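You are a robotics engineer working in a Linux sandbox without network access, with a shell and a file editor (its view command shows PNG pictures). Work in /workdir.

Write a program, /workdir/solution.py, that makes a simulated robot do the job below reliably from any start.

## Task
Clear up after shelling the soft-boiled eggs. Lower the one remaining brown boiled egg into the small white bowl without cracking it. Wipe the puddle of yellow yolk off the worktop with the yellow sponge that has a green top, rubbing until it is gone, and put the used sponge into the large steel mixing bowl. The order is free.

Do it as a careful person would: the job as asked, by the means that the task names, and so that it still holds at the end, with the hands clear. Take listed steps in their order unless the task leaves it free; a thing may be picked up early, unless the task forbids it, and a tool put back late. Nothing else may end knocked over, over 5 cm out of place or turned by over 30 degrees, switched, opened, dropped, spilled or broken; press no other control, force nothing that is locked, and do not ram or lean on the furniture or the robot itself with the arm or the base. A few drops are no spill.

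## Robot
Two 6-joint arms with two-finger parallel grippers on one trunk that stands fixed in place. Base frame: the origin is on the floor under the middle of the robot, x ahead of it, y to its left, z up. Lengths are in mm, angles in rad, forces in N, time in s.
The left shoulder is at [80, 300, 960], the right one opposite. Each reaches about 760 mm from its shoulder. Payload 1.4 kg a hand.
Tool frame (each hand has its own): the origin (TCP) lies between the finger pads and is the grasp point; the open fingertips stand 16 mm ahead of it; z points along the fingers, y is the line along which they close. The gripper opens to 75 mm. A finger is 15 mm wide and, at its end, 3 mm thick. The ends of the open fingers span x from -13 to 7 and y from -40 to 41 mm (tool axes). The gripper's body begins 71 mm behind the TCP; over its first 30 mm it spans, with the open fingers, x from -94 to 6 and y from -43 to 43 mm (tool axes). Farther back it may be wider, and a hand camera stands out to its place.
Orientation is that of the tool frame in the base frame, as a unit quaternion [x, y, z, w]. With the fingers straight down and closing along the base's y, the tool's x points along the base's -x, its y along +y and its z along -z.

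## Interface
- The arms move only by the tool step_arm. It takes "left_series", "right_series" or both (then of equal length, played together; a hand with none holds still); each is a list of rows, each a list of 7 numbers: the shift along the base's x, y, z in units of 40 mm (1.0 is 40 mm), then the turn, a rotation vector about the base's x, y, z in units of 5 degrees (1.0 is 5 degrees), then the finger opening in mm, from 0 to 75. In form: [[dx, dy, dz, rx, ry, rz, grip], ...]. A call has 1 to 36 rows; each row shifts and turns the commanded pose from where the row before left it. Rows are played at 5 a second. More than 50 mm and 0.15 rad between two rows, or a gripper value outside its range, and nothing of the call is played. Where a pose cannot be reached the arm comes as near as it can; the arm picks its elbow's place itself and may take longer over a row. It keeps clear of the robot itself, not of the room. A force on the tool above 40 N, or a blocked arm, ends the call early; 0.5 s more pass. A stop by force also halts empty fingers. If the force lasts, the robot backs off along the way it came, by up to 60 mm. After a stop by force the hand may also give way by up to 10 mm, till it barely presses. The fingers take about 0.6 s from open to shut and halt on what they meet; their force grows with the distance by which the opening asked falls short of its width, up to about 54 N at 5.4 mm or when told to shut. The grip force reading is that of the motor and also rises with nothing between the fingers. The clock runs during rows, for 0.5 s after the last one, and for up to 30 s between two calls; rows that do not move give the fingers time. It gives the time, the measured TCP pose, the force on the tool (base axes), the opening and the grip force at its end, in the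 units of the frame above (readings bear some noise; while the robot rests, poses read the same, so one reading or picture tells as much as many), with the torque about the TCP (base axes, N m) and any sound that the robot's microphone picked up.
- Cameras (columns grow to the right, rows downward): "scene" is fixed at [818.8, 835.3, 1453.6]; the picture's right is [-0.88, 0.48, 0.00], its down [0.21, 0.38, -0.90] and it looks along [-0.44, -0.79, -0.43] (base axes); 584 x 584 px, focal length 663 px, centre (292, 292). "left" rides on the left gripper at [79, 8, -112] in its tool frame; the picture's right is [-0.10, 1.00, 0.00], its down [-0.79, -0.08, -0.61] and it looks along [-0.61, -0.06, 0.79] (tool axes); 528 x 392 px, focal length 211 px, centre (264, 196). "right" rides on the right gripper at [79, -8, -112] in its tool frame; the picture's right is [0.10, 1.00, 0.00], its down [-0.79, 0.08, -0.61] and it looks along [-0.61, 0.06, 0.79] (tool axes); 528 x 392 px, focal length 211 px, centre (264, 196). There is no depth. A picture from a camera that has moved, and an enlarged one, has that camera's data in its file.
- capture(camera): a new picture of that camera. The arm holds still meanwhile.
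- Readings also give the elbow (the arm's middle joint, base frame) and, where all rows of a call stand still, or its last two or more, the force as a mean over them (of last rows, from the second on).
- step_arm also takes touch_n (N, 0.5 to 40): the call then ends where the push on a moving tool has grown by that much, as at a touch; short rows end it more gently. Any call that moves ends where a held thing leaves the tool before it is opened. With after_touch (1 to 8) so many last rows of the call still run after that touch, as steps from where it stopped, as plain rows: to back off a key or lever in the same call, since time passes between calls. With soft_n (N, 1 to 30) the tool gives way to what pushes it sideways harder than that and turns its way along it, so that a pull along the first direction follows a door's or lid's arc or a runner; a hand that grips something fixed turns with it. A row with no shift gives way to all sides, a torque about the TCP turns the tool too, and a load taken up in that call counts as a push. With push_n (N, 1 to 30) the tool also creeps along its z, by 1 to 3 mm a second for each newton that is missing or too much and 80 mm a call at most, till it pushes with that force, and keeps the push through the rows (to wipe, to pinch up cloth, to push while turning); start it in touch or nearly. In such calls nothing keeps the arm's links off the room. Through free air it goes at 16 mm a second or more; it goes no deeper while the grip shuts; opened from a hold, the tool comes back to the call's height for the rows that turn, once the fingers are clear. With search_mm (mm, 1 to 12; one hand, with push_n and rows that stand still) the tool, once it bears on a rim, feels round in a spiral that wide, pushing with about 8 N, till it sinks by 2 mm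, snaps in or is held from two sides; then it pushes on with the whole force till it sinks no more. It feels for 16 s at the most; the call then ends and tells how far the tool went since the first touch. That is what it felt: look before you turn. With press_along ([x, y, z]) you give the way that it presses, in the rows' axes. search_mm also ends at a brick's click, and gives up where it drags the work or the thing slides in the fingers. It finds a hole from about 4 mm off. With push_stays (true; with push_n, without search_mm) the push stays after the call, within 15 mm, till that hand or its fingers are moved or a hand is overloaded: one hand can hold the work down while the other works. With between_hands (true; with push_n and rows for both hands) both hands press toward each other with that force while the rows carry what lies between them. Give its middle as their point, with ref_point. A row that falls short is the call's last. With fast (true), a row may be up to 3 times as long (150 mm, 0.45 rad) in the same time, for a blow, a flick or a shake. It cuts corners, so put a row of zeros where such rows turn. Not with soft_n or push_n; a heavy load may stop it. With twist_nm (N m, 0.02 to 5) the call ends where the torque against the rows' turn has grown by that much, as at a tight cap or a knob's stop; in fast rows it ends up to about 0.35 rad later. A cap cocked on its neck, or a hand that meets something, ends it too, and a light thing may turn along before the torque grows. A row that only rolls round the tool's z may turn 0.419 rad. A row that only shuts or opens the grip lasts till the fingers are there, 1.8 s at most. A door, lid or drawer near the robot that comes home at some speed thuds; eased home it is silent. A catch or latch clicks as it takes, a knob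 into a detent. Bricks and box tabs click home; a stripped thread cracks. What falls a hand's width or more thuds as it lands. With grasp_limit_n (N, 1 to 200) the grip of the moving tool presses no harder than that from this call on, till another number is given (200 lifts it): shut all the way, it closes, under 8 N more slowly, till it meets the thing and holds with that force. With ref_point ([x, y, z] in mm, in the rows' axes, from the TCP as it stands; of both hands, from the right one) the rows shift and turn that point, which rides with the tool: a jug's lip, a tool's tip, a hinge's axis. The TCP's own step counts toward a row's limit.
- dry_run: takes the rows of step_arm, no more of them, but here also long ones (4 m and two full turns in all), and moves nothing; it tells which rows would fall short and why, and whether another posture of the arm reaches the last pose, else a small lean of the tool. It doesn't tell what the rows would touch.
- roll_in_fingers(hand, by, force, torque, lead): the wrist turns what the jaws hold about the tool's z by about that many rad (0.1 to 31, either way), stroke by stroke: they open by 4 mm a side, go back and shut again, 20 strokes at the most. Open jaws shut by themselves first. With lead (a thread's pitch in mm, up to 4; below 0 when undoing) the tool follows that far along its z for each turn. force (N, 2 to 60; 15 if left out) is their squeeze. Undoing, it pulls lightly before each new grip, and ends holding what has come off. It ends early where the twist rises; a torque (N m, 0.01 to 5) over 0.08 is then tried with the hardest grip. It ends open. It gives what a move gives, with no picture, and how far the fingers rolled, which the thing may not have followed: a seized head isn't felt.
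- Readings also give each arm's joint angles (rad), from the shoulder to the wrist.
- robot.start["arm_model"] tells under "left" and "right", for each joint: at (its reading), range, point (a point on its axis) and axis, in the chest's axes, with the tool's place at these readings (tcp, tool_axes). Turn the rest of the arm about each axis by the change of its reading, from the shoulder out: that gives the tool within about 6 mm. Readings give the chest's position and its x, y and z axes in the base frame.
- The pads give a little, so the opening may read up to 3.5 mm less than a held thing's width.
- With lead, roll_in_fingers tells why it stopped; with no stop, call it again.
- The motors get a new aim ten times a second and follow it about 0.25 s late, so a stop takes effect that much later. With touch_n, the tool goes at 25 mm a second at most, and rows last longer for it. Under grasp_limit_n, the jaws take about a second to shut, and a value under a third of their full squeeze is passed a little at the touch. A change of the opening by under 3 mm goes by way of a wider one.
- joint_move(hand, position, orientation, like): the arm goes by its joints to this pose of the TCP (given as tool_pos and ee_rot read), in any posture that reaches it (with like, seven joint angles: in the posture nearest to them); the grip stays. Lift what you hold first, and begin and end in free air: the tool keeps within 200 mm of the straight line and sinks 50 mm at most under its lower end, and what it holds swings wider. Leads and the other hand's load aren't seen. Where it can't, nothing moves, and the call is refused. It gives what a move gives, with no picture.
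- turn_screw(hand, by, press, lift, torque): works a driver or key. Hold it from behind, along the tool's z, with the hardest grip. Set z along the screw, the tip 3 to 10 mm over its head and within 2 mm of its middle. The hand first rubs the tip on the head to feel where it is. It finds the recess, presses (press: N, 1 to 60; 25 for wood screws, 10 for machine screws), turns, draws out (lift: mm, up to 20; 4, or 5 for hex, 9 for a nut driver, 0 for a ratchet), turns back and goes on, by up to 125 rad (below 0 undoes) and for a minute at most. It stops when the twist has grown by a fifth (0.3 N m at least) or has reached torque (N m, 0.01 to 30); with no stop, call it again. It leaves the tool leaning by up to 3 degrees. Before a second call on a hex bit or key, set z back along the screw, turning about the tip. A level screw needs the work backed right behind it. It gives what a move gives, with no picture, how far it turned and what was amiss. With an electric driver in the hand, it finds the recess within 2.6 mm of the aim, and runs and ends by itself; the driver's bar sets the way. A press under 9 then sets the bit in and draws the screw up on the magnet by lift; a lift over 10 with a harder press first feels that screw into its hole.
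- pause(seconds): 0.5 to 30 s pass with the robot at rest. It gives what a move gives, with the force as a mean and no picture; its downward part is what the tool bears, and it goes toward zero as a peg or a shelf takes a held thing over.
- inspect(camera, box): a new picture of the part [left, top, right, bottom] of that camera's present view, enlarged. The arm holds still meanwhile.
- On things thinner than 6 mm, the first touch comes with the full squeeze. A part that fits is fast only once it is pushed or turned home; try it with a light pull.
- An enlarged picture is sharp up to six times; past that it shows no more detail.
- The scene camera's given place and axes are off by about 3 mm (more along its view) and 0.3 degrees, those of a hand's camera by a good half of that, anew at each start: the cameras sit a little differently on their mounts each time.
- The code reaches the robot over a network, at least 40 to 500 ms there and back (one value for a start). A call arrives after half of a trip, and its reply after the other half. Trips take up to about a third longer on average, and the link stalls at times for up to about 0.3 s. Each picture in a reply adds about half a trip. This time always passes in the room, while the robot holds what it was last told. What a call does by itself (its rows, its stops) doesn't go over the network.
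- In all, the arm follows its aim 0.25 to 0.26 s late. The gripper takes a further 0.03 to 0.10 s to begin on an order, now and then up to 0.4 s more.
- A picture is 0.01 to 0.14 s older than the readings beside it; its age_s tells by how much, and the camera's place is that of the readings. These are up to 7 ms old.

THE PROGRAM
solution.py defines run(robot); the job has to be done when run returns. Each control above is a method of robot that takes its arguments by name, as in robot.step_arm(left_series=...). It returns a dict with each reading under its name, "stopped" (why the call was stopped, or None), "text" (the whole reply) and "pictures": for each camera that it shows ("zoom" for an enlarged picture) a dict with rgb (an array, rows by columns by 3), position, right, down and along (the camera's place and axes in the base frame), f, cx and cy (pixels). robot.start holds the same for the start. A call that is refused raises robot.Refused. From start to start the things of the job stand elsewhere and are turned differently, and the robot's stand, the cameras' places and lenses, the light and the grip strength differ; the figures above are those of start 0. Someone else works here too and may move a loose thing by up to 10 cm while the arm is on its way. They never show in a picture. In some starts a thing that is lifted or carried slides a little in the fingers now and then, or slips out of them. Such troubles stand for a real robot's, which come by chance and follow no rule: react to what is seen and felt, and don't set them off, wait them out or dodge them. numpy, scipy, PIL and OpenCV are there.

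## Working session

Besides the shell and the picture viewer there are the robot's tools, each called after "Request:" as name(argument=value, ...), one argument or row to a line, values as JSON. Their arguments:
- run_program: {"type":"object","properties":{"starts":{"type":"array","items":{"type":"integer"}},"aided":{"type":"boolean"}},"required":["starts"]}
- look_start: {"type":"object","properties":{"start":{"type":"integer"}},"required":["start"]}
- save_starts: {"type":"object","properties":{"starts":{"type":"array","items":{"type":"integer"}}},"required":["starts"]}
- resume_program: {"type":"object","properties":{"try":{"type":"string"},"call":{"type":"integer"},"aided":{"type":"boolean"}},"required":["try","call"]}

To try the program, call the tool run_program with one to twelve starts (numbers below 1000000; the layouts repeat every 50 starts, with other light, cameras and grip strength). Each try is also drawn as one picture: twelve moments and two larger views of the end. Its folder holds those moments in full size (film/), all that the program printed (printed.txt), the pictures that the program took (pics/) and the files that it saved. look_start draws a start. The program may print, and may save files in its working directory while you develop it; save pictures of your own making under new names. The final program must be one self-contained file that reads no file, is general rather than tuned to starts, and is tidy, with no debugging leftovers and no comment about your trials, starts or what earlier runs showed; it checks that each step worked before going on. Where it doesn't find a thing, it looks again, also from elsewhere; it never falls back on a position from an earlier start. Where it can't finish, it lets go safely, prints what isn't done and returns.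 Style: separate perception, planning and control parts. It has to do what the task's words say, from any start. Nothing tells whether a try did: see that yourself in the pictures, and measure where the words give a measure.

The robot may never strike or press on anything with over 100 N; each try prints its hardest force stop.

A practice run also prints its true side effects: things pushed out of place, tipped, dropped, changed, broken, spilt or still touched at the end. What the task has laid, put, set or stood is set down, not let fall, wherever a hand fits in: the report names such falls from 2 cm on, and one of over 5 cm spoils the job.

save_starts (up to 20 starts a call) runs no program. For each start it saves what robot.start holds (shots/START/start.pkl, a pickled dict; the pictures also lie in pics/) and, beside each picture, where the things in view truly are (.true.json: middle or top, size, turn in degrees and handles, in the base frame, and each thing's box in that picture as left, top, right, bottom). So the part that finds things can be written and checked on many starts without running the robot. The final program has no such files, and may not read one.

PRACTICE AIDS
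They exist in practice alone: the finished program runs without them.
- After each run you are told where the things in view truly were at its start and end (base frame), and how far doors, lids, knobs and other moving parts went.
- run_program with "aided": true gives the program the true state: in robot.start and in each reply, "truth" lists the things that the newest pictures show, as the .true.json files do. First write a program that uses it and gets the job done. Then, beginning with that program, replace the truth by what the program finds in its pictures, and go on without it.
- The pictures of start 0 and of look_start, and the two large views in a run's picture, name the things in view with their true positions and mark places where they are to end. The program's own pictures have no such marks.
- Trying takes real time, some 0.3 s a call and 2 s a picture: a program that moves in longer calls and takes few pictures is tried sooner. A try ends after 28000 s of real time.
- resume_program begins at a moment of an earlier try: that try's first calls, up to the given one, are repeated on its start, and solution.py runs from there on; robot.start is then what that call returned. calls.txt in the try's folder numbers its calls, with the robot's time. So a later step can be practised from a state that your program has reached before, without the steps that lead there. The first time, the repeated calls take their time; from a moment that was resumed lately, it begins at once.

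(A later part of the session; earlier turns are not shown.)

```bash
cd /workdir; sed -n 1,330p src/3_ctl.py
```

```text
# ======================================================================================
# Control
# ======================================================================================

EGG_SQUEEZE, EGG_HOLD, SPONGE_SQUEEZE = 7.0, 14.0, 9.0  # N
RUB_DEPTH = 18.0  # how far the aim lies under the rubbing hand; about 5 N
SPLASH = 100.0  # how far round the puddle yolk is looked for
LOOKOUTS = ((540, 220), (600, 420), (680, 120), (430, 60), (430, 380))  # for the left hand; mirrored for the right
ATTEMPTS, RUBBING_ROUNDS = 8, 12


class Setback(Exception):
    """A step did not work out; the part of the job that it belongs to is begun again."""


def succeeds(step):
    try:
        step()
    except Setback as setback:
        print(f"Setback: {setback}")
        return False
    return True


class Arm:
    """Moves one arm and takes its pictures. All poses are corrected by the arm's calibration."""

    def __init__(self, robot, side):
        self.robot, self.side = robot, side
        joints = np.array(robot.start["arm_model"][side]["point"]) + robot.start["chest position"]
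        self.model = ArmModel(np.array([*joints[0, :2], joints[1, 2]]))
        self.grip = OPEN
        self.squeeze = 200.0
        self.held = None  # the thing in the fingers, in the tool frame
        self.load = np.zeros((0, 3))  # its surface
        self.taken_at = None  # the pose in which it was gripped
        self.level = WORKTOP  # the worktop's height by this arm's readings
        self._take_readings(robot.start)
        self.aim = (self.place, self.read_axes)
        self.camera = self._view(robot.start["pictures"][side])  # in the tool frame
        self.camera.turn(self.pose[1].T, self.place)
        self.camera.origin -= self.place

    @property
    def pose(self):
        return self.place, self.model.true_axes(self.place, self.read_axes)

    @property
    def aimed_pose(self):
        return self.aim[0], self.model.true_axes(*self.aim)

    @property
    def lag(self):
        """How far the aim lies beyond the hand."""
        return self.aim[0] - self.place

    @property
    def body(self):
        """Points on the hand and its load, in the tool frame."""
        return np.vstack([*hand_points(max(self.grip, self.width)), self.load])[::3]

    def _take_readings(self, reply):
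        self.place = np.array(reply[f"{self.side}_tool_pos"], float)
        self.read_axes = Rotation.from_quat(reply[f"{self.side}_ee_rot"]).as_matrix()
        self.width = reply[f"{self.side}_width"]

    def _play(self, rows):
        for first in range(0, len(rows), 36):
            try:
                reply = self.robot.step_arm(**{f"{self.side}_series": rows[first:first + 36]},
                                            grasp_limit_n=self.squeeze)
            except self.robot.Refused as refusal:
                self.aim = (self.place, self.read_axes)
                raise Setback(f"a move was refused ({refusal})") from refusal
            self._take_readings(reply)
            trace(self, reply, len(rows))  #DEV
            if reply["stopped"] or np.linalg.norm(self.lag) > 55:
                self.aim = (self.place, self.read_axes)
                raise Setback(reply["stopped"] or "the hand does not follow its aim")
        if self.held is not None and self.width < 15:
            raise Setback("the fingers have lost what they held")

    def follow(self, poses, speed=150.0):
        """Aim along straight lines through these poses, at up to this speed in mm/s, and stop softly."""
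        steps = []
        for pose in poses:
            if np.linalg.norm(pose[0] - self.aim[0]) < 0.3 and angle_between(pose[1], self.aimed_pose[1]) < 0.3:
                continue
            places, axes = self.model.nearest(*straight(self.aimed_pose, pose, speed / 5, min(6.0, speed / 10)))
            for aim in zip(places, self.model.read_axes(places, axes)):
                shift, turn = aim[0] - self.aim[0], np.degrees(rotation_vector(aim[1] @ self.aim[1].T))
                strides = np.abs(self.model.inverse(*aim)[0] - self.model.inverse(*self.aim)[0]) / self.model.STRIDE
                parts = math.ceil(max(np.linalg.norm(shift) / 45, np.linalg.norm(turn) / 8, *strides, 1))
                steps += [np.concatenate([shift / 40, turn / 5]) / parts] * parts
                self.aim = aim
        if steps and speed > 35:
            steps[-1:] = [steps[-1] * share for share in (0.55, 0.3, 0.15)]
        self._play([[*map(float, step), self.grip] for step in steps])

    def reach(self, pose, speed=50.0):
        """Bring the hand itself, not just its aim, to a nearby pose."""
        self.follow([(pose[0] + self.lag.clip(-16, 16), pose[1])], speed)

    def settle(self, pose, sideways=1.5, otherwise=4.0):
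        """Correct what the soft joints leave over, most finely along the line of closing."""
        for _ in range(3):
            miss = pose[0] - self.place
            across = (miss @ pose[1][:, 1]) * pose[1][:, 1]
            if np.linalg.norm(miss - across) > otherwise:
                self.shift(across + 0.7 * (miss - across).clip(-12, 12), speed=30)
            elif np.linalg.norm(across) > sideways:
                self.shift(across, speed=30)
            else:
                return

    def shift(self, by, speed=80.0):
        self.follow([(self.aim[0] + by, self.aimed_pose[1])], speed)

    def touch_down(self, expected):
        """Sink slowly till the hand stays farther behind its aim than the joints' friction explains."""
        down = -UP - 0.25 * yawed(self.model.bearing(self.place))[:, 0]  # under a push the hand strays outward
        for _ in range(8):
            height = self.place[2]
            push = 20.0 if height > expected + 4 else 14.0
            self.shift(down * np.clip(push + self.lag[2], 2, 12), speed=15)
            if height - self.place[2] < 1.0 and self.lag[2] < 2 - push:
                return

    def travel(self, worktop, pose, speed=150.0):
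        end = (pose[0] + UP * 3, pose[1])
        self.follow(plan_route(self.model, worktop, self.aimed_pose, end, self.body, self.held is not None), speed)

    def wait(self, seconds):
        self._play([[0.0] * 6 + [self.grip]] * math.ceil(seconds * 5))

    def open(self, opening=OPEN):
        self.held, self.load, self.grip = None, np.zeros((0, 3)), float(min(opening, OPEN))
        self.wait(0.4)

    def close(self, squeeze):
        """Shut the fingers with a limited force, and wait till they have come to rest."""
        self.shift(-0.55 * self.lag)  # or the hand would creep toward its aim meanwhile
        self.grip, self.squeeze = 0.0, squeeze
        for _ in range(6):
            before = self.width
            try:
                self.wait(0.4)
            except Setback:
                continue
            if abs(before - self.width) < 1:
                return

    def hold(self, thing, surface):
        """Note a thing on the worktop as gripped: the fingers have drawn it to their middle."""
        self.level = WORKTOP + 0.7 * np.clip(thing.centre[2] + surface[:, 2].min() - WORKTOP, -20, 20)
        place, axes = self.taken_at = self.pose
        self.held = Thing((thing.centre - place) @ axes * (1, 0, 1), axes.T @ thing.axes)
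        self.load = surface @ self.held.axes.T + self.held.centre

    def carried(self):
        """The held thing in the base frame."""
        place, axes = self.pose
        return Thing(place + axes @ self.held.centre, axes @ self.held.axes)

    def _view(self, picture, whole=True):
        view = View(picture)
        for points in (np.vstack(hand_points(self.width)), self.load):
            view.clear &= ~grown(view.silhouette(placed(points, self.place, self.read_axes)), 6)
        if whole and (view.origin[2] > WORKTOP + 110 or not self.model.sightings):
            self.model.calibrate(self.place, self.read_axes, *straight_edges(view))
        view.turn(self.pose[1] @ self.read_axes.T, self.place)
        return view

    def look(self, box=None):
        """A picture by the hand's camera, or the part of it in `box`, enlarged."""
        if box is None:
            view = self._view(self.robot.capture(camera=self.side)["pictures"][self.side])
        else:
            view = self._view(self.robot.inspect(camera=self.side, box=box)["pictures"]["zoom"], whole=False)
        keep(self, view)  #DEV
        return view


class Job:
    """What both parts of the job need: finding things, coming near them and setting them down in a bowl."""

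    def __init__(self, robot, arm, worktop, bowl):
        self.robot, self.arm, self.worktop, self.bowl = robot, arm, worktop, bowl
        self.done = False

    def scene(self):
        return View(self.robot.capture(camera="scene")["pictures"]["scene"])

    def search_bowl(self, view):
        """The bowl, anywhere in front of this arm."""
        return find_bowl(view, self.bowl, near=self.arm.model.base + X * 480, within=300)

    def note_bowl(self, view):
        foot, known = self.search_bowl(view), self.worktop.bowls.get(self.bowl)
        if foot is not None and (known is None or flat_distance(foot, known) > 30):
            self.worktop.bowls[self.bowl] = foot
            compare(self.bowl.name, 'scene', foot)  #DEV

    def look_round(self, first=None):
        """Pictures of the worktop by the hand's camera, from one place after another."""
        model = self.arm.model
        side = math.copysign(1, model.base[1])
        spots = [np.array([x, side * y, WORKTOP]) for x, y in LOOKOUTS]
        for spot in spots if first is None else [first] + spots:
            self.arm.travel(self.worktop, plan_look(model, spot, height=190, before=110))
            yield self.arm.look()

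    def locate(self, name, finder):
        """Find a thing with the scene camera, or else with the hand's."""
        view = self.scene()
        self.note_bowl(view)
        found = finder(view)
        views = self.look_round()
        while found is None:
            view = next(views, None)
            if view is None:
                raise Setback(f"the {name} is nowhere to be seen")
            found = finder(view)
        compare(name, 'locate', found)  #DEV
        return found

    def park(self):
        base = self.arm.model.base
        heading = math.copysign(15, base[1])
        place = np.array([*base[:2], WORKTOP + 160]) + yawed(heading)[:, 0] * 225
        self.arm.travel(self.worktop, (place, tool_axes(heading, 15)), speed=190)

    def get_ready(self):
        """Draw back from the worktop's edge, beside which the hand may hang, and rise over it."""
        self.arm.shift(-X * np.clip(self.arm.place[0] - 275, 0, 70), speed=150)
        self.park()

    def hover(self, name, finder, plan, gaps, sideways):
        """Come nearer in stages, looking anew at each, till the open fingers are in line just over a thing."""
        arm, stage = self.arm, 0
        goal = plan()
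        for _ in range(len(gaps) + 9):
            pose = backed_off(goal, gaps[stage])
            if stage == 0:
                arm.travel(self.worktop, arm.model.nearest(*pose))
            else:
                arm.reach(pose, speed=70)
            seen = finder(arm.look(), arm.level)
            if seen is None:
                raise Setback(f"the {name} is no longer in view")
            compare(name, f'stage {stage}', seen)  #DEV
            moved = flat_distance(seen.centre, getattr(self.worktop, name).centre)
            setattr(self.worktop, name, seen)
            before, goal = goal, plan()
            turned = angle_between(before[1], goal[1])
            if moved > (40 if stage == 0 else 14) or turned > (30 if stage == 0 else 14):
                stage = 0
            elif stage < len(gaps) - 1:
                stage += 1
            elif abs((goal[0] - arm.place) @ goal[1][:, 1]) < sideways:
                return goal
            else:
                sideways += 0.5
        raise Setback(f"the {name} does not keep still")

    def sight_bowl(self):
        """Find the bowl from close by. Gives the picture, and how far the bowl was from its last known place."""
        arm, shape, bowls = self.arm, self.bowl, self.worktop.bowls
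        for _ in range(4):
            arm.travel(self.worktop, plan_bowl_look(arm.model, self.worktop, shape, arm.camera, arm.body), speed=120)
            view = arm.look()
            foot = find_bowl(view, shape, bowls[shape], 140, arm.level, slack=15)
            compare(shape.name, 'hand', foot)  #DEV
            if foot is None:
                bowls[shape] = self.locate(shape.name, self.search_bowl)
                continue
            moved, bowls[shape] = flat_distance(foot, bowls[shape]), foot
            if moved < 40:
                return view, moved
        raise Setback(f"the {shape.name} could not be made out")

    def go_over_bowl(self, opening, fragility):
        """Bring the held thing over the bowl. Gives that pose and the one in which to let go."""
        arm, shape, bowls = self.arm, self.bowl, self.worktop.bowls
        for again in range(4):
            _, moved = self.sight_bowl()
            over, inside, cost = plan_set_down(arm.model, self.worktop, shape, arm.load, opening, fragility)
            if cost > 120:
                raise Setback(f"the {shape.name} is out of reach")
            arm.follow([over], speed=90)
            foot = find_bowl(arm.look(), shape, bowls[shape], 110, arm.level, slack=15)
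            compare(shape.name, 'over', foot)  #DEV
            if foot is not None and flat_distance(foot, bowls[shape]) < 18:
                return over, (inside[0] + 0.3 * (foot - bowls[shape]), inside[1])
            if again and moved < 8 and foot is None:  # too little of the rim shows from here
                return over, inside
        raise Setback(f"the {shape.name} does not keep still")

    def set_down(self, over, pose, opening):
        """Lower the held thing till it rests, let go, and draw the hand back."""
        arm, (place, axes) = self.arm, pose
        way_out = unit(over[0] - place)
        arm.reach((place + way_out * 45, axes), speed=60)
        arm.reach((place + way_out * 13, axes), speed=40)
        arm.settle((place + way_out * 13, axes), sideways=2.0, otherwise=6.0)
        arm.reach(pose, speed=18)
        arm.touch_down(place[2])
        note('down at', arm.place - place)  #DEV
        if np.linalg.norm(arm.place - place) > 25:
            raise Setback("the load did not come to rest where it should")
        arm.shift(-0.3 * arm.lag)
        arm.open(opening)
        arm.follow([(place + way_out * 40, axes), (over[0] + UP * 8, over[1])], speed=60)

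    def put_into_bowl(self, fragility):
        opening = self.release_opening()
        self.set_down(*self.go_over_bowl(opening, fragility), opening)

    def put_back(self):
        """Set the held thing down where it was taken from."""
        over = self.arm.model.nearest(*backed_off(self.arm.taken_at, 70))
        self.arm.travel(self.worktop, over, speed=100)
        self.set_down(over, self.arm.taken_at, self.release_opening())

    def lies_in_bowl(self, colour):
        """Whether a thing of this colour is to be seen in the bowl."""
        view, _ = self.sight_bowl()
        share = share_in_bowl(view, colour(view), self.bowl, self.worktop.bowls[self.bowl])
        note('share in', self.bowl.name, share)  #DEV
        return share > 0.015
```

```bash
cd /workdir; sed -n 330,640p src/3_ctl.py; cat src/9_dev.py
```

```text
        return share > 0.015

    def recover(self):
        """After a setback: keep what is still held, else open; and rise clear."""
        arm = self.arm
        if arm.held is not None:
            arm.close(arm.squeeze)
        if arm.held is None or arm.width < 15:
            arm.open()
        arm.follow([(np.array([*arm.place[:2], max(arm.place[2], WORKTOP + 135)]), arm.pose[1])], speed=80)

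    def carry_out(self):
        for _ in range(ATTEMPTS):
            if succeeds(self.make_sure_of_bowl) and succeeds(self.attempt):
                self.done = True
                break
            succeeds(self.recover)
        if self.arm.held is not None and not succeeds(self.put_back):
            succeeds(self.recover)
            succeeds(self.put_back)
        succeeds(self.park)

    def make_sure_of_bowl(self):
        """An empty hand sees more, and no way is safe while the bowl's place is unknown."""
        if self.bowl not in self.worktop.bowls:
            self.worktop.bowls[self.bowl] = self.locate(self.bowl.name, self.search_bowl)


class EggJob(Job):
    """Lowers the egg into the white bowl."""

    def attempt(self):
        if self.arm.held is None:
            self.pick_up()
        self.put_into_bowl(fragility=0.5)
        if not self.lies_in_bowl(egg_colour):
            raise Setback("the egg is not to be seen in the bowl")

    def release_opening(self):
        return self.arm.width + 9

    def plan_grasp(self):
        goal, cost = plan_egg_grasp(self.arm.model, self.worktop, self.arm.pose[1])
        if cost > 45:
            raise Setback("the egg lies where the fingers cannot get round it")
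        return goal

    def pick_up(self):
        arm, worktop = self.arm, self.worktop
        worktop.egg = self.locate("egg", find_egg)
        goal = self.hover("egg", find_egg, self.plan_grasp, gaps=(125, 48), sideways=4.0)
        arm.reach(backed_off(goal, 2), speed=45)
        for slack in (6, 8, 11):
            self.straddle()
            arm.close(EGG_SQUEEZE)
            if not 36 < arm.width < 62:
                raise Setback("the fingers did not close on the egg")
            miss = self.egg_off_grip()
            note('egg held', miss + EGG_IN_TOOL)  #DEV
            if np.abs(miss).max() < slack:
                break
            arm.open()
        else:
            raise Setback("the fingers get no sure hold of the egg")
        arm.hold(worktop.egg, EGG_SURFACE[::5])
        arm.squeeze = EGG_HOLD
        worktop.egg = None
        arm.follow([backed_off(arm.aimed_pose, 45)], speed=50)

    def egg_off_grip(self):
        """How far the egg lies from its place between the fingers, in the tool's axes."""
        arm = self.arm
        egg = find_egg(arm.look(), arm.level)
        compare('egg', 'between', egg)  #DEV
        if egg is None or flat_distance(egg.centre, arm.place) > 25:
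            raise Setback("the egg is not between the fingers")
        self.worktop.egg = egg
        return (egg.centre - arm.place) @ arm.pose[1] - EGG_IN_TOOL

    def straddle(self):
        for allowance in (2.5, 3.0, 3.5, 4.0, 4.5):
            miss = self.egg_off_grip()
            note('egg in tool', miss + EGG_IN_TOOL)  #DEV
            if np.all(np.abs(miss) < (allowance, 5, allowance)):
                return
            self.arm.shift(0.8 * self.arm.pose[1] @ miss, speed=20)
        raise Setback("the fingers do not come to rest round the egg")


class SpongeJob(Job):
    """Wipes up the yolk and puts the sponge into the steel bowl. The helper's hand watches the wiping."""

    def __init__(self, robot, arm, worktop, bowl, helper):
        super().__init__(robot, arm, worktop, bowl)
        self.helper = helper
        self.mismatch = None  # between the places at which the two hands see the same spot
        self.grips = 0  # each further one is deeper and firmer
        self.rounds_left = RUBBING_ROUNDS
        self.wiped = False

    def attempt(self):
        if self.arm.held is None:
            self.pick_up()
        if self.rounds_left and not self.wiped:
            try:
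                self.wipe()
            finally:
                succeeds(self.helper.park)
        self.put_into_bowl(fragility=0.15)
        if not self.lies_in_bowl(green_colour):
            raise Setback("the sponge is not to be seen in the bowl")

    def release_opening(self):
        return OPEN - 1

    def find_yolk(self):
        worktop = self.worktop
        guess = find_puddle(self.scene(), sponge=worktop.sponge)
        for view in self.look_round(worktop.sponge.centre if guess is None else guess):
            worktop.yolk = find_puddle(view, sponge=find_sponge(view))
            note('yolk', guess, worktop.yolk)  #DEV
            if worktop.yolk is not None:
                return
        raise Setback("the yolk is nowhere to be seen")

    def plan_grasp(self):
        return plan_sponge_grasp(self.arm.model, self.worktop, self.worktop.sponge, deeper=min(3 * self.grips, 6))

    def sight_sponge(self):
        arm, worktop = self.arm, self.worktop
        for _ in range(4):
            arm.travel(worktop, plan_look(arm.model, worktop.sponge.centre, height=125, before=55))
            seen = find_sponge(arm.look(), arm.level)
            if seen is None:
                break
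            compare('sponge', 'sight', seen)  #DEV
            moved, worktop.sponge = flat_distance(seen.centre, worktop.sponge.centre), seen
            if moved < 40:
                return
        raise Setback("the sponge is no longer in view")

    def nudge(self):
        """Press the fingertips on the sponge, and slide and turn it."""
        arm, sponge = self.arm, self.worktop.sponge
        opening, axes, shift, turn = plan_nudge(arm.model, self.worktop)
        arm.open(opening)
        touch = pressing_pose(sponge.centre, axes)
        arm.travel(self.worktop, arm.model.nearest(touch[0] + UP * 55, axes))
        arm.reach((touch[0] + UP * 18, axes))
        lag = arm.lag - UP * 15
        arm.follow([(touch[0] + lag, axes)], speed=35)
        shift = shift + unit(shift) * 10
        poses = [pressing_pose(sponge.centre + lag + share * shift, yawed(share * turn) @ axes)
                 for share in np.linspace(0.25, 1, 4)]
        arm.follow(poses, speed=40)
        arm.shift(-arm.lag * (0.7, 0.7, 0))
        arm.shift(UP * 65)
        arm.open()
        self.worktop.sponge = Thing(sponge.centre + shift, yawed(turn) @ sponge.axes)

    def topple(self):
        arm = self.arm
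        start, end = plan_topple(arm.model, self.worktop)
        arm.open(0)
        arm.travel(self.worktop, arm.model.nearest(start[0] + UP * 55, start[1]))
        arm.reach(start)
        arm.settle(start, sideways=6.0, otherwise=6.0)
        arm.reach(end, speed=60)
        arm.shift(UP * 70)
        arm.open()

    def make_grippable(self):
        """Lay the sponge flat and shift it, as far as needed. Gives how awkward the grip may still be."""
        for bearable in (4, 7, 10, 13, 16, 20):
            self.sight_sponge()
            note('sponge grasp cost', self.plan_grasp()[1])  #DEV
            if abs(self.worktop.sponge.axes[2, 2]) < 0.5:
                self.topple()
            elif self.plan_grasp()[1] > bearable:
                self.nudge()
            else:
                return bearable
        raise Setback("the sponge lies where the fingers cannot get round it")

    def pick_up(self):
        arm, worktop = self.arm, self.worktop
        worktop.sponge = self.locate("sponge", find_sponge)
        if worktop.yolk is None:
            self.find_yolk()
        bearable = self.make_grippable() + 8

        def plan():
            goal, cost = self.plan_grasp()
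            if cost > bearable or abs(worktop.sponge.axes[2, 2]) < 0.5:
                raise Setback("the sponge now lies awkwardly")
            return goal

        goal = self.hover("sponge", find_sponge, plan, gaps=(85, 45), sideways=1.5)
        arm.reach(goal, speed=45)
        for deeper in (0, 5, 9):
            arm.settle((goal[0] - UP * deeper, goal[1]), sideways=3.0)
            arm.close(SPONGE_SQUEEZE)
            if arm.width > 34:
                break
            arm.open()  # only its upper edge was pinched
        if not 34 < arm.width < 60:
            raise Setback("the fingers did not close on the sponge")
        arm.hold(Thing(worktop.sponge.centre, yawed(worktop.sponge.yaw)), SPONGE_SURFACE)
        arm.squeeze += min(2 * self.grips, 6)
        self.grips += 1
        worktop.sponge = None
        arm.follow([backed_off(arm.aimed_pose, 50)], speed=60)

    def flat_pose(self, spot, height):
        """The pose that holds the sponge flat, this high over a spot of the worktop."""
        arm = self.arm
        forward = math.copysign(1, arm.held.axes[2, 0])
        axes = yawed(arm.model.bearing(self.worktop.yolk) + 90 * (1 - forward)) @ arm.held.axes.T
        return np.array([*spot[:2], arm.level + SPONGE_HALF[2] + height]) - axes @ arm.held.centre, axes

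    def watch_yolk(self):
        """Point the helper's camera at the yolk. Gives the part of its picture to look at."""
        watcher, yolk = self.helper.arm, self.worktop.yolk
        watcher.travel(self.worktop, plan_look(watcher.model, yolk, height=215, before=230))
        box = watcher.look().box_round(yolk + circle(24) * (SPLASH + 10))
        if self.mismatch is None:
            puddle = find_puddle(watcher.look(box), sponge=self.arm.carried())
            same = puddle is not None and flat_distance(puddle, yolk) < 30
            self.mismatch = puddle - yolk if same else np.zeros(3)
            note('mismatch', puddle, self.mismatch)  #DEV
        return box

    def stand_by(self):
        """Hold the sponge out of the helper's view of the yolk: beside it or, for lack of room, higher up."""
        arm, worktop = self.arm, self.worktop
        poses = [self.flat_pose(worktop.yolk - Y * (SPLASH + 50 - nearer), 45 + 0.8 * nearer) for nearer in (0, 35, 70, 105)]
        places, axes = map(np.array, zip(*poses))
        cost = arm.model.strain(places, axes) + crowding(worktop.gap(placed(arm.body, places, axes)), 45)
        arm.travel(worktop, poses[(cost + 0.2 * np.arange(len(poses))).argmin()], speed=120)

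    def rub(self, spots):
        """Rub to and fro on the yolk, at one place after another."""
        arm = self.arm
        along = yawed(arm.model.bearing(self.worktop.yolk))[:, 0]
        strokes = plan_strokes(spots, along, count=6 if len(spots) > 60 else 4)
        arm.travel(self.worktop, self.flat_pose(strokes[0], 40), speed=120)
        place, axes = self.flat_pose(strokes[0], -3)
        arm.reach((place, axes), speed=40)
        arm.touch_down(place[2])
        height = arm.place[2]
        for index, stroke in enumerate(strokes):
            place = np.array([*self.flat_pose(stroke, 0)[0][:2], height - RUB_DEPTH])
            if index:
                arm.follow([(place + UP * (RUB_DEPTH + 28), axes), (place, axes)], speed=70)
            ends = [place + along * way for way in (22, -26, 30, -30, 30, -12)]
            arm.follow([(end, axes) for end in (*ends, place + UP * RUB_DEPTH, place + UP * (RUB_DEPTH + 32))])

    def wipe(self):
        self.stand_by()
        box = self.watch_yolk()
        while True:
            view = self.helper.arm.look(box)
            spots, seen = find_smears(view, self.worktop.yolk + self.mismatch, SPLASH, self.arm.carried())
            note('smears', len(spots), 'seen', seen)  #DEV
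            if seen < 0.8:
                raise Setback("the place of the yolk is hidden")
            self.wiped = len(spots) < 5
            if self.wiped or not self.rounds_left:
                return
            self.rounds_left -= 1
            self.rub(spots - self.mismatch)
            self.stand_by()


def run(robot):
    robot = Recorder(robot)  #DEV
    worktop = Worktop()
    egg_job = EggJob(robot, Arm(robot, "left"), worktop, WHITE_BOWL)
    sponge_job = SpongeJob(robot, Arm(robot, "right"), worktop, STEEL_BOWL, helper=egg_job)
    jobs = (egg_job, sponge_job)
    view = View(robot.start["pictures"]["scene"])
    worktop.egg, worktop.sponge = find_egg(view), find_sponge(view)
    for job in jobs:
        job.note_bowl(view)
        succeeds(job.get_ready)
    for job in jobs:
        job.carry_out()
    for done, step in ((egg_job.done, "lowering the egg into the white bowl"),
                       (sponge_job.wiped, "wiping up the yolk"),
                       (sponge_job.done, "putting the sponge into the steel bowl")):
        print(f"{'Done' if done else 'NOT done'}: {step}")
    note('RESULT', egg_job.done, sponge_job.wiped, sponge_job.done)  #DEV
    finale(robot, worktop)  #DEV


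# ---- development only
import pickle, sys
np.set_printoptions(precision=1, suppress=True, linewidth=200)
TRUTH, KEPT, LOGF = {}, [], []
NAMES = {'egg': 'boiled egg', 'white bowl': 'cereal bowl', 'steel bowl': 'steel mixing bowl', 'sponge': 'sponge'}
_print = print
def note(*a):
    if not LOGF: LOGF.append(open('log.txt', 'w'))
    _print(*[f'{x:.2f}' if isinstance(x, float) else x for x in a], file=LOGF[0], flush=True)
    if a[0] == 'RESULT': _print(*a)
def print(*a):
    if not a[0].startswith('Done'): note('!!', *a); _print(*a)
class Recorder:
    def __init__(self, robot):
        self.r, self.start, self.Refused = robot, robot.start, robot.Refused
        self.eat(robot.start)
    def eat(self, reply):
        for t in reply.pop('truth', []):
            old = TRUTH.get(t['name'])
            TRUTH[t['name']] = t
            if old and 'bowl' in t['name'] and np.linalg.norm(np.subtract(old['centre'], t['centre'])) > 1.5: note('MOVED', t['name'], old['centre'], t['centre'])
        return reply
    def __getattr__(self, n):
        return lambda **k: self.eat(getattr(self.r, n)(**k))
def tyaw(t):
    if 'corners' not in t: return t['yaw']
    c = np.array(t['corners']); a, b = c[0]-c[1], c[2]-c[1]
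    d = a if np.linalg.norm(a[:2]) > np.linalg.norm(b[:2]) else b
    return wrap(math.degrees(math.atan2(d[1], d[0])), 180)
def trace(arm, r, n):
    t = TRUTH.get('boiled egg' if arm.side == 'left' else 'sponge')
    extra = {k: v for k, v in r.items() if isinstance(v, str) and k not in ('text', 'stopped')}
    p, A = arm.pose
    tt = f"| {np.array(t['centre']).astype(int)} y{tyaw(t):.0f} {t.get('top_z','')} tool {np.round((t['centre'] - p) @ A).astype(int)}" if t else ''
    f = sys._getframe(2); names = []
    while f and len(names) < 3: names.append(f.f_code.co_name); f = f.f_back
    note(f"{r['clock']:.0f} {arm.side[0]} {'<'.join(x for x in names if x != 'follow')} {n}", p, f"h{math.degrees(math.atan2(-A[0,1],A[1,1])):.0f} t{math.degrees(math.acos(-A[2,2])):.0f}", 'lag', np.round(arm.lag).astype(int), f"F{np.linalg.norm(r[arm.side+'_force']):.0f} w{arm.width} {r[arm.side+'_finger_force']}", tt, extra or '')
def compare(name, tag, found):
    t = TRUTH.get(NAMES[name])
    if found is None: return note('  see', name, tag, None)
    if isinstance(found, Thing):
        note('  see', name, tag, found.centre, round(found.yaw), *(('err', found.centre - t['centre'], round(wrap(found.yaw - tyaw(t), 180))) if t else ()))
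    else:
        note('  see', name, tag, found, *(('err', (found - t['centre'])[:2]) if t else ()))
def keep(arm, view):
    f = sys._getframe(2)
    KEPT.append(dict(rgb=view.rgb, position=view.origin, right=view.axes[0], down=view.axes[1], along=view.axes[2], f=view.focal, cx=view.middle[0]+.5, cy=view.middle[1]+.5,
                     side=arm.side, pose=arm.pose, read=arm.read_axes, level=arm.level, width=arm.width, held=arm.held and (arm.held.centre, arm.held.axes), truth=dict(TRUTH), tag=f.f_code.co_name))
    pickle.dump(KEPT[-1], open(f'view{len(KEPT)-1:02d}.pkl', 'wb'))
    note('  view', len(KEPT) - 1, f.f_code.co_name, 'offsets', np.degrees(arm.model.offsets))
def finale(robot, worktop):
    if worktop.yolk is not None:
        u, v = np.clip(View(robot.start['pictures']['scene']).project(worktop.yolk), 90, 584 - 90)
        robot.inspect(camera='scene', box=[int(u - 90), int(v - 90), int(u + 90), int(v + 90)])
```

```bash
cd /workdir; ls runs/017_start13 runs/017_start24; cut -c1-190 runs/017_start13/log.txt | grep -n -v '^  view' | awk 'f||/ r /{f=1; print}' | sed -n '40,150p'
```

```text
runs/017_start13:
calls.txt
film
film.png
log.txt
pics
printed.txt
solution.py
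view00.pkl
view01.pkl
view02.pkl
view03.pkl
view04.pkl
view05.pkl
view06.pkl
view07.pkl
view08.pkl
view09.pkl
view10.pkl
view11.pkl
view12.pkl
view13.pkl
view14.pkl
view15.pkl
view16.pkl
view17.pkl
view18.pkl
view19.pkl
view20.pkl
view21.pkl
view22.pkl
view23.pkl
view24.pkl
view25.pkl
view26.pkl
view27.pkl
view28.pkl
view29.pkl
view30.pkl
view31.pkl
view32.pkl
view33.pkl
view34.pkl
view35.pkl
view36.pkl
view37.pkl
view38.pkl
view39.pkl
view40.pkl
view41.pkl
view42.pkl
view43.pkl
view44.pkl
view45.pkl
view46.pkl
view47.pkl
view48.pkl
view49.pkl
view50.pkl
view51.pkl
view52.pkl
view53.pkl
view54.pkl
view55.pkl
view56.pkl
view57.pkl
view58.pkl
view59.pkl
view60.pkl
view61.pkl
view62.pkl
view63.pkl
view64.pkl
view65.pkl
view66.pkl

runs/017_start24:
calls.txt
film
film.png
log.txt
pics
printed.txt
solution.py
view00.pkl
view01.pkl
view02.pkl
view03.pkl
view04.pkl
view05.pkl
view06.pkl
view07.pkl
view08.pkl
view09.pkl
view10.pkl
view100.pkl
view101.pkl
view102.pkl
view103.pkl
view104.pkl
view105.pkl
view106.pkl
view107.pkl
view108.pkl
view109.pkl
view11.pkl
view110.pkl
view111.pkl
view112.pkl
view113.pkl
view114.pkl
view115.pkl
view116.pkl
view117.pkl
view118.pkl
view119.pkl
view12.pkl
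view120.pkl
view121.pkl
view122.pkl
view123.pkl
view124.pkl
view125.pkl
view126.pkl
view127.pkl
view128.pkl
view129.pkl
view13.pkl
view130.pkl
view131.pkl
view132.pkl
view133.pkl
view134.pkl
view135.pkl
view136.pkl
view137.pkl
view138.pkl
view139.pkl
view14.pkl
view140.pkl
view141.pkl
view142.pkl
view143.pkl
view144.pkl
view145.pkl
view146.pkl
view147.pkl
view148.pkl
view149.pkl
view15.pkl
view150.pkl
view151.pkl
view152.pkl
view153.pkl
view154.pkl
view155.pkl
view156.pkl
view157.pkl
view158.pkl
view159.pkl
view16.pkl
view160.pkl
view161.pkl
view162.pkl
view163.pkl
view164.pkl
view165.pkl
view166.pkl
view167.pkl
view17.pkl
view18.pkl
view19.pkl
view20.pkl
view21.pkl
view22.pkl
view23.pkl
view24.pkl
view25.pkl
view26.pkl
view27.pkl
view28.pkl
view29.pkl
view30.pkl
view31.pkl
view32.pkl
view33.pkl
view34.pkl
view35.pkl
view36.pkl
view37.pkl
view38.pkl
view39.pkl
view40.pkl
view41.pkl
view42.pkl
view43.pkl
view44.pkl
view45.pkl
view46.pkl
view47.pkl
view48.pkl
view49.pkl
view50.pkl
view51.pkl
view52.pkl
view53.pkl
view54.pkl
view55.pkl
view56.pkl
view57.pkl
view58.pkl
view59.pkl
view60.pkl
view61.pkl
view62.pkl
view63.pkl
view64.pkl
view65.pkl
view66.pkl
view67.pkl
view68.pkl
view69.pkl
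view70.pkl
view71.pkl
view72.pkl
view73.pkl
view74.pkl
view75.pkl
view76.pkl
view77.pkl
view78.pkl
view79.pkl
view80.pkl
view81.pkl
view82.pkl
view83.pkl
view84.pkl
view85.pkl
view86.pkl
view87.pkl
view88.pkl
view89.pkl
view90.pkl
view91.pkl
view92.pkl
view93.pkl
view94.pkl
view95.pkl
view96.pkl
view97.pkl
view98.pkl
view99.pkl
54:48 l set_down<put_into_bowl 12 [ 452.1  418.2 1022.6] h17 t29 lag [ 0 -2  8] F6 w51.6 0.1 | [481 428 928] y4  tool [20  1 97] 
55:bowl look 0.00 60.00 38.00 hidden 0.12 steep 0.60 1.81
56:50 l travel<sight_bowl 4 [ 466.5  422.6 1025.3] h17 t37 lag [ 0 -2  3] F6 w51.6 0.1 | [481 428 928] y4  tool [47  1 87] 
58:white bowl 0.46 0.19
59:  see white bowl hand [468.2 420.2 897.6] err [-0.8 -0.8]
60:share in white bowl 0.10
61:53 l travel<park 10 [ 280.   360.5 1062.8] h15 t16 lag [-2 -2  0] F4 w51.6 0.0 | [481 428 928] y4  tool [-168   12  187] 
62:steel bowl 0.45 0.09
63:sponge likeness 0 0.90
64:  see sponge locate [579.5  10.2 916.6] 47 err [-1.5 -0.8  0.6] 2
65:59 r travel<look_round 25 [ 371.9    1.5 1095. ] h43 t30 lag [-1  2 -2] F5 w75.1 0.1 | [581  11 916] y45 933.0 tool [ -46 -137  235] 
67:sponge likeness 0 0.90
68:yolk [449.3  79.9 900. ] [449.8  89.6 900. ]
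69:62 r travel<sight_sponge 9 [ 529.8  -18.4 1030.1] h31 t40 lag [ 2  0 -2] F14 w75.1 0.1 | [581  11 916] y45 933.0 tool [ 28  -1 125] 
71:sponge likeness 0 0.92
72:  see sponge sight [582.9  17.7 921.9] 44 err [1.9 6.7 5.9] -1
73:sponge grasp cost 12.11
74:nudge 2.37 (44, 0) 0.00 [-0.  0.  0.] -15.00
75:64 r wait<open<nudge 2 [ 531.8  -18.3 1031.8] h31 t40 lag [ 0  0 -4] F4 w31.6 0.1 | [581  11 916] y45 933.0 tool [ 31   0 125] 
76:66 r travel<nudge 7 [ 575.    11.3 1015.1] h31 t44 lag [-1  1 -6] F9 w31.6 0.1 | [581  11 916] y45 933.0 tool [66 -3 74] 
77:68 r reach<nudge 8 [573.5  12.8 956.9] h31 t43 lag [-1  0  6] F9 w31.6 0.1 | [581  11 916] y45 933.0 tool [24 -5 34] 
78:69 r nudge<make_grippable 3 [576.1  14.2 949.4] h31 t45 lag [-3 -2 -7] F2 w31.6 0.0 | [581  12 916] y45 934.0 tool [21 -4 26] 
79:71 r nudge<make_grippable 6 [574.2  16.3 951.8] h17 t45 lag [-2 -1 -9] F5 w31.6 0.1 | [580  13 916] y41 932.0 tool [22 -5 29] 
80:72 r shift<nudge 3 [574.9  16.7 951.8] h17 t45 lag [-1 -1 -9] F8 w31.6 0.1 | [580  14 916] y41 932.0 tool [22 -4 28] 
81:75 r shift<nudge 9 [ 574.    15.1 1012.4] h16 t45 lag [-1  0 -5] F10 w31.6 0.0 | [580  14 916] y42 932.0 tool [64 -4 72] 
82:76 r wait<open<nudge 2 [ 574.    14.2 1002. ] h16 t44 lag [-1  1  5] F2 w75.1 0.0 | [580  14 916] y42 932.0 tool [55 -2 66] 
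83:78 r travel<sight_sponge 9 [ 537.3   -8.1 1020. ] h31 t41 lag [-1 -3  8] F3 w75.1 0.1 | [580  14 916] y42 932.0 tool [ 32  -2 110] 
85:sponge likeness 0 0.93
86:  see sponge sight [582.3  19.1 922.3] 41 err [2.3 5.1 6.3] -1
87:sponge grasp cost 5.75
88:80 r travel<hover 4 [ 550.    -5.4 1020.4] h41 t42 lag [ 1 -2 -5] F9 w75.1 0.0 | [580  14 916] y42 932.0 tool [ 44  -4 101] 
90:sponge likeness 0 0.94
91:  see sponge stage 0 [581.   19.1 921.3] 41 err [1.  5.1 5.3] -1
92:82 r reach<hover 6 [563.3   2.1 973.9] h41 t42 lag [ 2 -1 -3] F7 w75.1 0.2 | [580  14 916] y42 932.0 tool [23 -2 57] 
94:sponge likeness 0 0.94
95:  see sponge stage 1 [581.4  19.8 921.1] 42 err [1.4 5.8 5.1] 0
96:84 r reach<pick_up 7 [579.9  15.6 935.9] h41 t42 lag [ 1  2 -4] F8 w75.1 0.0 | [580  14 916] y42 932.0 tool [14 -1 14] 
97:86 r shift<close 3 [580.   15.4 936.2] h41 t42 lag [ 0  1 -2] F5 w75.1 0.0 | [580  14 916] y42 932.0 tool [14 -1 14] 
98:89 r wait<close<pick_up 2 [581.1  16.9 940. ] h42 t43 lag [-1 -1 -6] F4 w35.9 5.3 | [582  14 918] y43 936.0 tool [16 -3 15] 
99:90 r wait<close<pick_up 2 [581.1  16.9 940.1] h42 t43 lag [-1 -1 -6] F4 w35.9 5.3 | [582  14 918] y43 936.0 tool [16 -3 15] 
100:92 r pick_up<attempt 7 [572.2   6.1 960.5] h42 t42 lag [-8 -5 18] F11 w33.5 5.4 | [574   5 932] y45 953.0 tool [19 -2 22] 
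101:94 r travel<stand_by 21 [ 566.5   -0.  1013.3] h41 t42 lag [-118  -27    1] F12 w20.8 0.0 | [583   3 919] y55 937.0 tool [53 -8 80] {'stopped in row 6 (right hand)': 'the held thing left the
102:!! Setback: stopped in row 6 (right hand): the held thing left the tool; the commanded pose is now the measured one
103:95 r wait<close<recover 2 [ 569.1   -0.2 1017.1] h41 t43 lag [-3  0 -4] F13 w0.0 0.1 | [584   3 919] y55 937.0 tool [57 -6 81] 
104:96 r wait<close<recover 2 [ 567.2   -0.1 1019.1] h41 t43 lag [-1  0 -6] F5 w0.0 0.1 | [584   3 919] y55 937.0 tool [57 -7 84] 
105:97 r wait<close<recover 2 [ 567.2   -0.1 1019.1] h41 t43 lag [-1  0 -6] F6 w0.0 0.0 | [584   3 919] y55 937.0 tool [57 -7 84] 
106:98 r wait<close<recover 2 [ 567.2   -0.  1019.2] h41 t43 lag [-1  0 -6] F5 w0.0 0.0 | [584   3 919] y55 937.0 tool [57 -7 84] 
107:99 r wait<close<recover 2 [ 567.2   -0.  1019.2] h41 t43 lag [-1  0 -6] F5 w0.0 0.0 | [584   3 919] y55 937.0 tool [57 -7 84] 
108:100 r wait<close<recover 2 [ 567.4   -0.2 1019.5] h41 t43 lag [-1  0 -6] F8 w0.0 0.1 | [584   3 919] y55 937.0 tool [58 -7 84] 
109:101 r wait<open<recover 2 [ 566.7    0.  1011.2] h41 t42 lag [0 0 2] F4 w75.1 0.1 | [584   3 919] y55 937.0 tool [51 -8 79] 
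110:103 r recover<succeeds 4 [ 560.8   -3.7 1039.5] h41 t43 lag [-1  0 -9] F8 w75.1 0.1 | [584   3 919] y55 937.0 tool [ 67  -8 103] 
111:steel bowl 0.12 0.09
112:sponge likeness 0 0.89
113:  see sponge locate [582.6   0.  917.8] 55 err [-1.4 -3.  -1.2] 0
114:105 r travel<sight_sponge 7 [ 537.6  -27.7 1025.6] h30 t40 lag [-3  0  2] F7 w75.1 0.0 | [584   3 919] y55 937.0 tool [ 25   3 118] 
116:sponge likeness 0 0.91
117:  see sponge sight [584.2  10.3 924.3] 54 err [0.2 7.3 5.3] -1
118:sponge grasp cost 39.42
119:nudge 3.13 (44, 0) 0.00 [-33.6   0.    0. ] -30.00
120:110 r wait<open<nudge 2 [ 537.8  -28.  1026.1] h30 t40 lag [-3  1  2] F6 w32.9 0.1 | [584   3 919] y55 937.0 tool [ 26   4 118] 
121:112 r travel<nudge 6 [ 575.7    3.1 1021.3] h30 t45 lag [  0   2 -10] F15 w32.9 0.0 | [584   3 919] y55 937.0 tool [67 -4 77] 
122:114 r reach<nudge 7 [576.3   5.6 958.3] h31 t44 lag [-2  1  4] F8 w32.9 0.0 | [583   3 919] y55 937.0 tool [24 -6 32] 
123:116 r nudge<make_grippable 3 [577.6   6.4 950.6] h30 t45 lag [-4  0 -8] F7 w32.1 0.1 | [584   3 917] y54 934.0 tool [21 -6 26] 
124:119 r nudge<make_grippable 10 [537.4  11.9 950.8] h0 t46 lag [-9  0 -8] F6 w32.1 0.0 | [578   4 918] y49 936.0 tool [-4 -9 52] 
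125:120 r shift<nudge 3 [536.1  10.5 952.1] h0 t46 lag [ -1   1 -10] F8 w32.1 0.1 | [582   6 918] y50 936.0 tool [-8 -5 57] 
126:122 r shift<nudge 7 [ 536.    10.8 1016. ] h0 t45 lag [-1  1 -8] F4 w32.1 0.1 | [581   8 918] y47 936.0 tool [ 38  -3 101] 
127:123 r wait<open<nudge 2 [ 535.8   10.8 1015.4] h0 t45 lag [-1  1 -8] F1 w74.8 0.0 | [581   8 918] y47 936.0 tool [ 37  -3 101] 
128:125 r travel<sight_sponge 8 [ 495.7  -18.7 1023.5] h33 t34 lag [-1 -1  4] F2 w74.8 0.1 | [581   8 918] y47 936.0 tool [-13 -23 136] 
130:sponge likeness 0 0.91
131:  see sponge sight [581.3  14.  924.2] 46 err [0.3 6.  6.2] -1
132:127 r travel<sight_sponge 4 [ 532.5  -15.3 1033.9] h31 t40 lag [ 2  1 -6] F7 w74.8 0.1 | [581   8 918] y47 936.0 tool [ 34  -5 123] 
134:sponge likeness 0 0.92
135:  see sponge sight [582.5  13.8 923.4] 47 err [1.5 5.8 5.4] -1
136:sponge grasp cost 20.48
137:nudge 2.19 (44, 0) 0.00 [-0.  0.  0.] -15.00
138:131 r wait<open<nudge 2 [ 534.2  -13.2 1032.3] h31 t41 lag [ 0 -1 -4] F8 w34.3 2.1 | [581   8 918] y47 936.0 tool [ 36  -6 120] 
139:133 r travel<nudge 6 [ 572.6    8.5 1021.9] h31 t45 lag [  1   0 -11] F10 w31.6 0.1 | [581   8 918] y47 936.0 tool [69 -4 78] 
140:136 r reach<nudge 8 [573.9   8.8 956.2] h31 t44 lag [1 0 3] F8 w31.6 0.1 | [582   9 918] y48 936.0 tool [21 -4 33] 
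141:137 r nudge<make_grippable 3 [576.9   9.6 949.9] h31 t45 lag [-3 -2 -9] F7 w31.6 0.1 | [583   9 917] y48 934.0 tool [20 -4 27] 
142:138 r nudge<make_grippable 6 [574.9  11.3 952.5] h16 t45 lag [ -2  -1 -11] F13 w31.6 0.0 | [582   9 917] y46 935.0 tool [21 -4 29] 
143:140 r shift<nudge 3 [575.7  11.6 953.1] h16 t45 lag [ -1  -1 -12] F3 w31.6 0.0 | [582   9 917] y46 935.0 tool [22 -4 29] 
144:142 r shift<nudge 9 [ 575.5   11.5 1017.3] h16 t45 lag [ -1   0 -11] F4 w31.6 0.1 | [581  10 918] y46 936.0 tool [67 -3 73] 
145:143 r wait<open<nudge 2 [ 575.5   11.6 1017. ] h16 t45 lag [ -1  -1 -11] F1 w74.8 0.1 | [581  10 918] y46 936.0 tool [67 -4 73] 
146:145 r travel<sight_sponge 7 [ 537.3  -12.3 1025.2] h30 t40 lag [-2 -2  3] F5 w74.8 0.0 | [581  10 918] y46 936.0 tool [ 31  -3 114] 
148:sponge likeness 0 0.92
149:  see sponge sight [582.1  14.4 924.5] 45 err [1.1 4.4 6.5] 0
150:sponge grasp cost 17.09
151:nudge 2.19 (44, 0) 0.00 [-0.  0.  0.] -15.00
152:150 r wait<open<nudge 2 [ 534.6  -13.9 1030.8] h31 t40 lag [ 1 -1 -3] F5 w32.1 0.0 | [581  10 918] y46 936.0 tool [ 33  -3 120] 
153:152 r travel<nudge 6 [ 571.9    9.3 1019.3] h31 t45 lag [ 1  0 -7] F3 w32.1 0.1 | [581  10 918] y46 936.0 tool [66 -4 78] 
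154:154 r reach<nudge 7 [574.2   9.8 961.1] h31 t44 lag [ 0 -1  3] F7 w32.1 0.0 | [581  10 918] y46 936.0 tool [25 -3 35] 
155:155 r nudge<make_grippable 4 [575.4  11.3 950.9] h31 t45 lag [-2 -3 -9] F5 w32.1 0.4 | [582  10 917] y47 934.0 tool [20 -4 27] 
156:157 r nudge<make_grippable 6 [573.9  11.5 953. ] h16 t46 lag [ -2  -1 -11] F7 w32.1 0.0 | [581   9 917] y45 935.0 tool [21 -4 30] 
157:158 r shift<nudge 3 [574.8  11.5 953.9] h16 t45 lag [ -1   0 -12] F8 w32.1 0.2 | [581   9 918] y45 936.0 tool [22 -4 29] 
158:161 r shift<nudge 9 [ 574.6   11.6 1016. ] h16 t45 lag [-1  0 -9] F9 w32.1 0.0 | [581  10 918] y46 936.0 tool [66 -3 73] 
159:162 r wait<open<nudge 2 [ 574.3   11.1 1016.4] h16 t45 lag [-1  0 -9] F3 w74.8 0.0 | [581  10 918] y46 936.0 tool [65 -3 74] 
160:164 r travel<sight_sponge 7 [ 536.8  -11.7 1026.1] h31 t40 lag [-2 -2  2] F8 w74.8 0.0 | [581  10 918] y46 936.0 tool [ 31  -4 114] 
162:sponge likeness 0 0.93
163:  see sponge sight [582.   14.9 924.7] 45 err [1.  4.9 6.7] -1
164:sponge grasp cost 16.10
165:nudge 2.19 (44, 0) 0.00 [-0.  0.  0.] -15.00
166:169 r wait<open<nudge 2 [ 535.9  -12.3 1027.2] h31 t40 lag [-1 -2  1] F2 w32.7 0.1 | [581  10 918] y46 936.0 tool [ 32  -4 116] 
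167:171 r travel<nudge 6 [ 572.     9.5 1022. ] h31 t45 lag [  1   0 -10] F8 w32.7 0.1 | [581  10 918] y46 936.0 tool [68 -4 79] 
168:173 r reach<nudge 7 [573.4  10.8 961.3] h31 t44 lag [ 1 -1  1] F5 w32.7 0.1 | [581  10 918] y46 936.0 tool [25 -5 36] 
169:174 r nudge<make_grippable 4 [575.8  11.1 949.9] h31 t46 lag [ -2  -3 -10] F2 w32.1 0.1 | [582  11 917] y46 934.0 tool [20 -3 27] 
170:176 r nudge<make_grippable 6 [574.5  12.5 953.2] h16 t46 lag [ -2  -2 -13] F5 w32.1 0.2 | [581  10 917] y45 935.0 tool [22 -5 29] 
171:178 r shift<nudge 3 [575.1  12.9 952.5] h16 t46 lag [ -1  -1 -13] F8 w32.1 0.0 | [581  10 917] y45 935.0 tool [22 -5 28] 
172:180 r shift<nudge 9 [ 574.1   12.3 1014. ] h16 t45 lag [ 0  0 -9] F15 w32.1 0.0 | [581  11 918] y45 936.0 tool [64 -4 72] 
173:181 r wait<open<nudge 2 [ 574.6   12.1 1015. ] h16 t45 lag [ -1   0 -10] F8 w75.1 0.1 | [581  11 918] y45 936.0 tool [65 -4 73] 
174:184 r travel<sight_sponge 7 [ 536.6  -12.3 1022.8] h31 t40 lag [-2 -1  5] F7 w75.1 0.1 | [581  11 918] y45 936.0 tool [ 28  -3 113] 
176:sponge likeness 0 0.93
```

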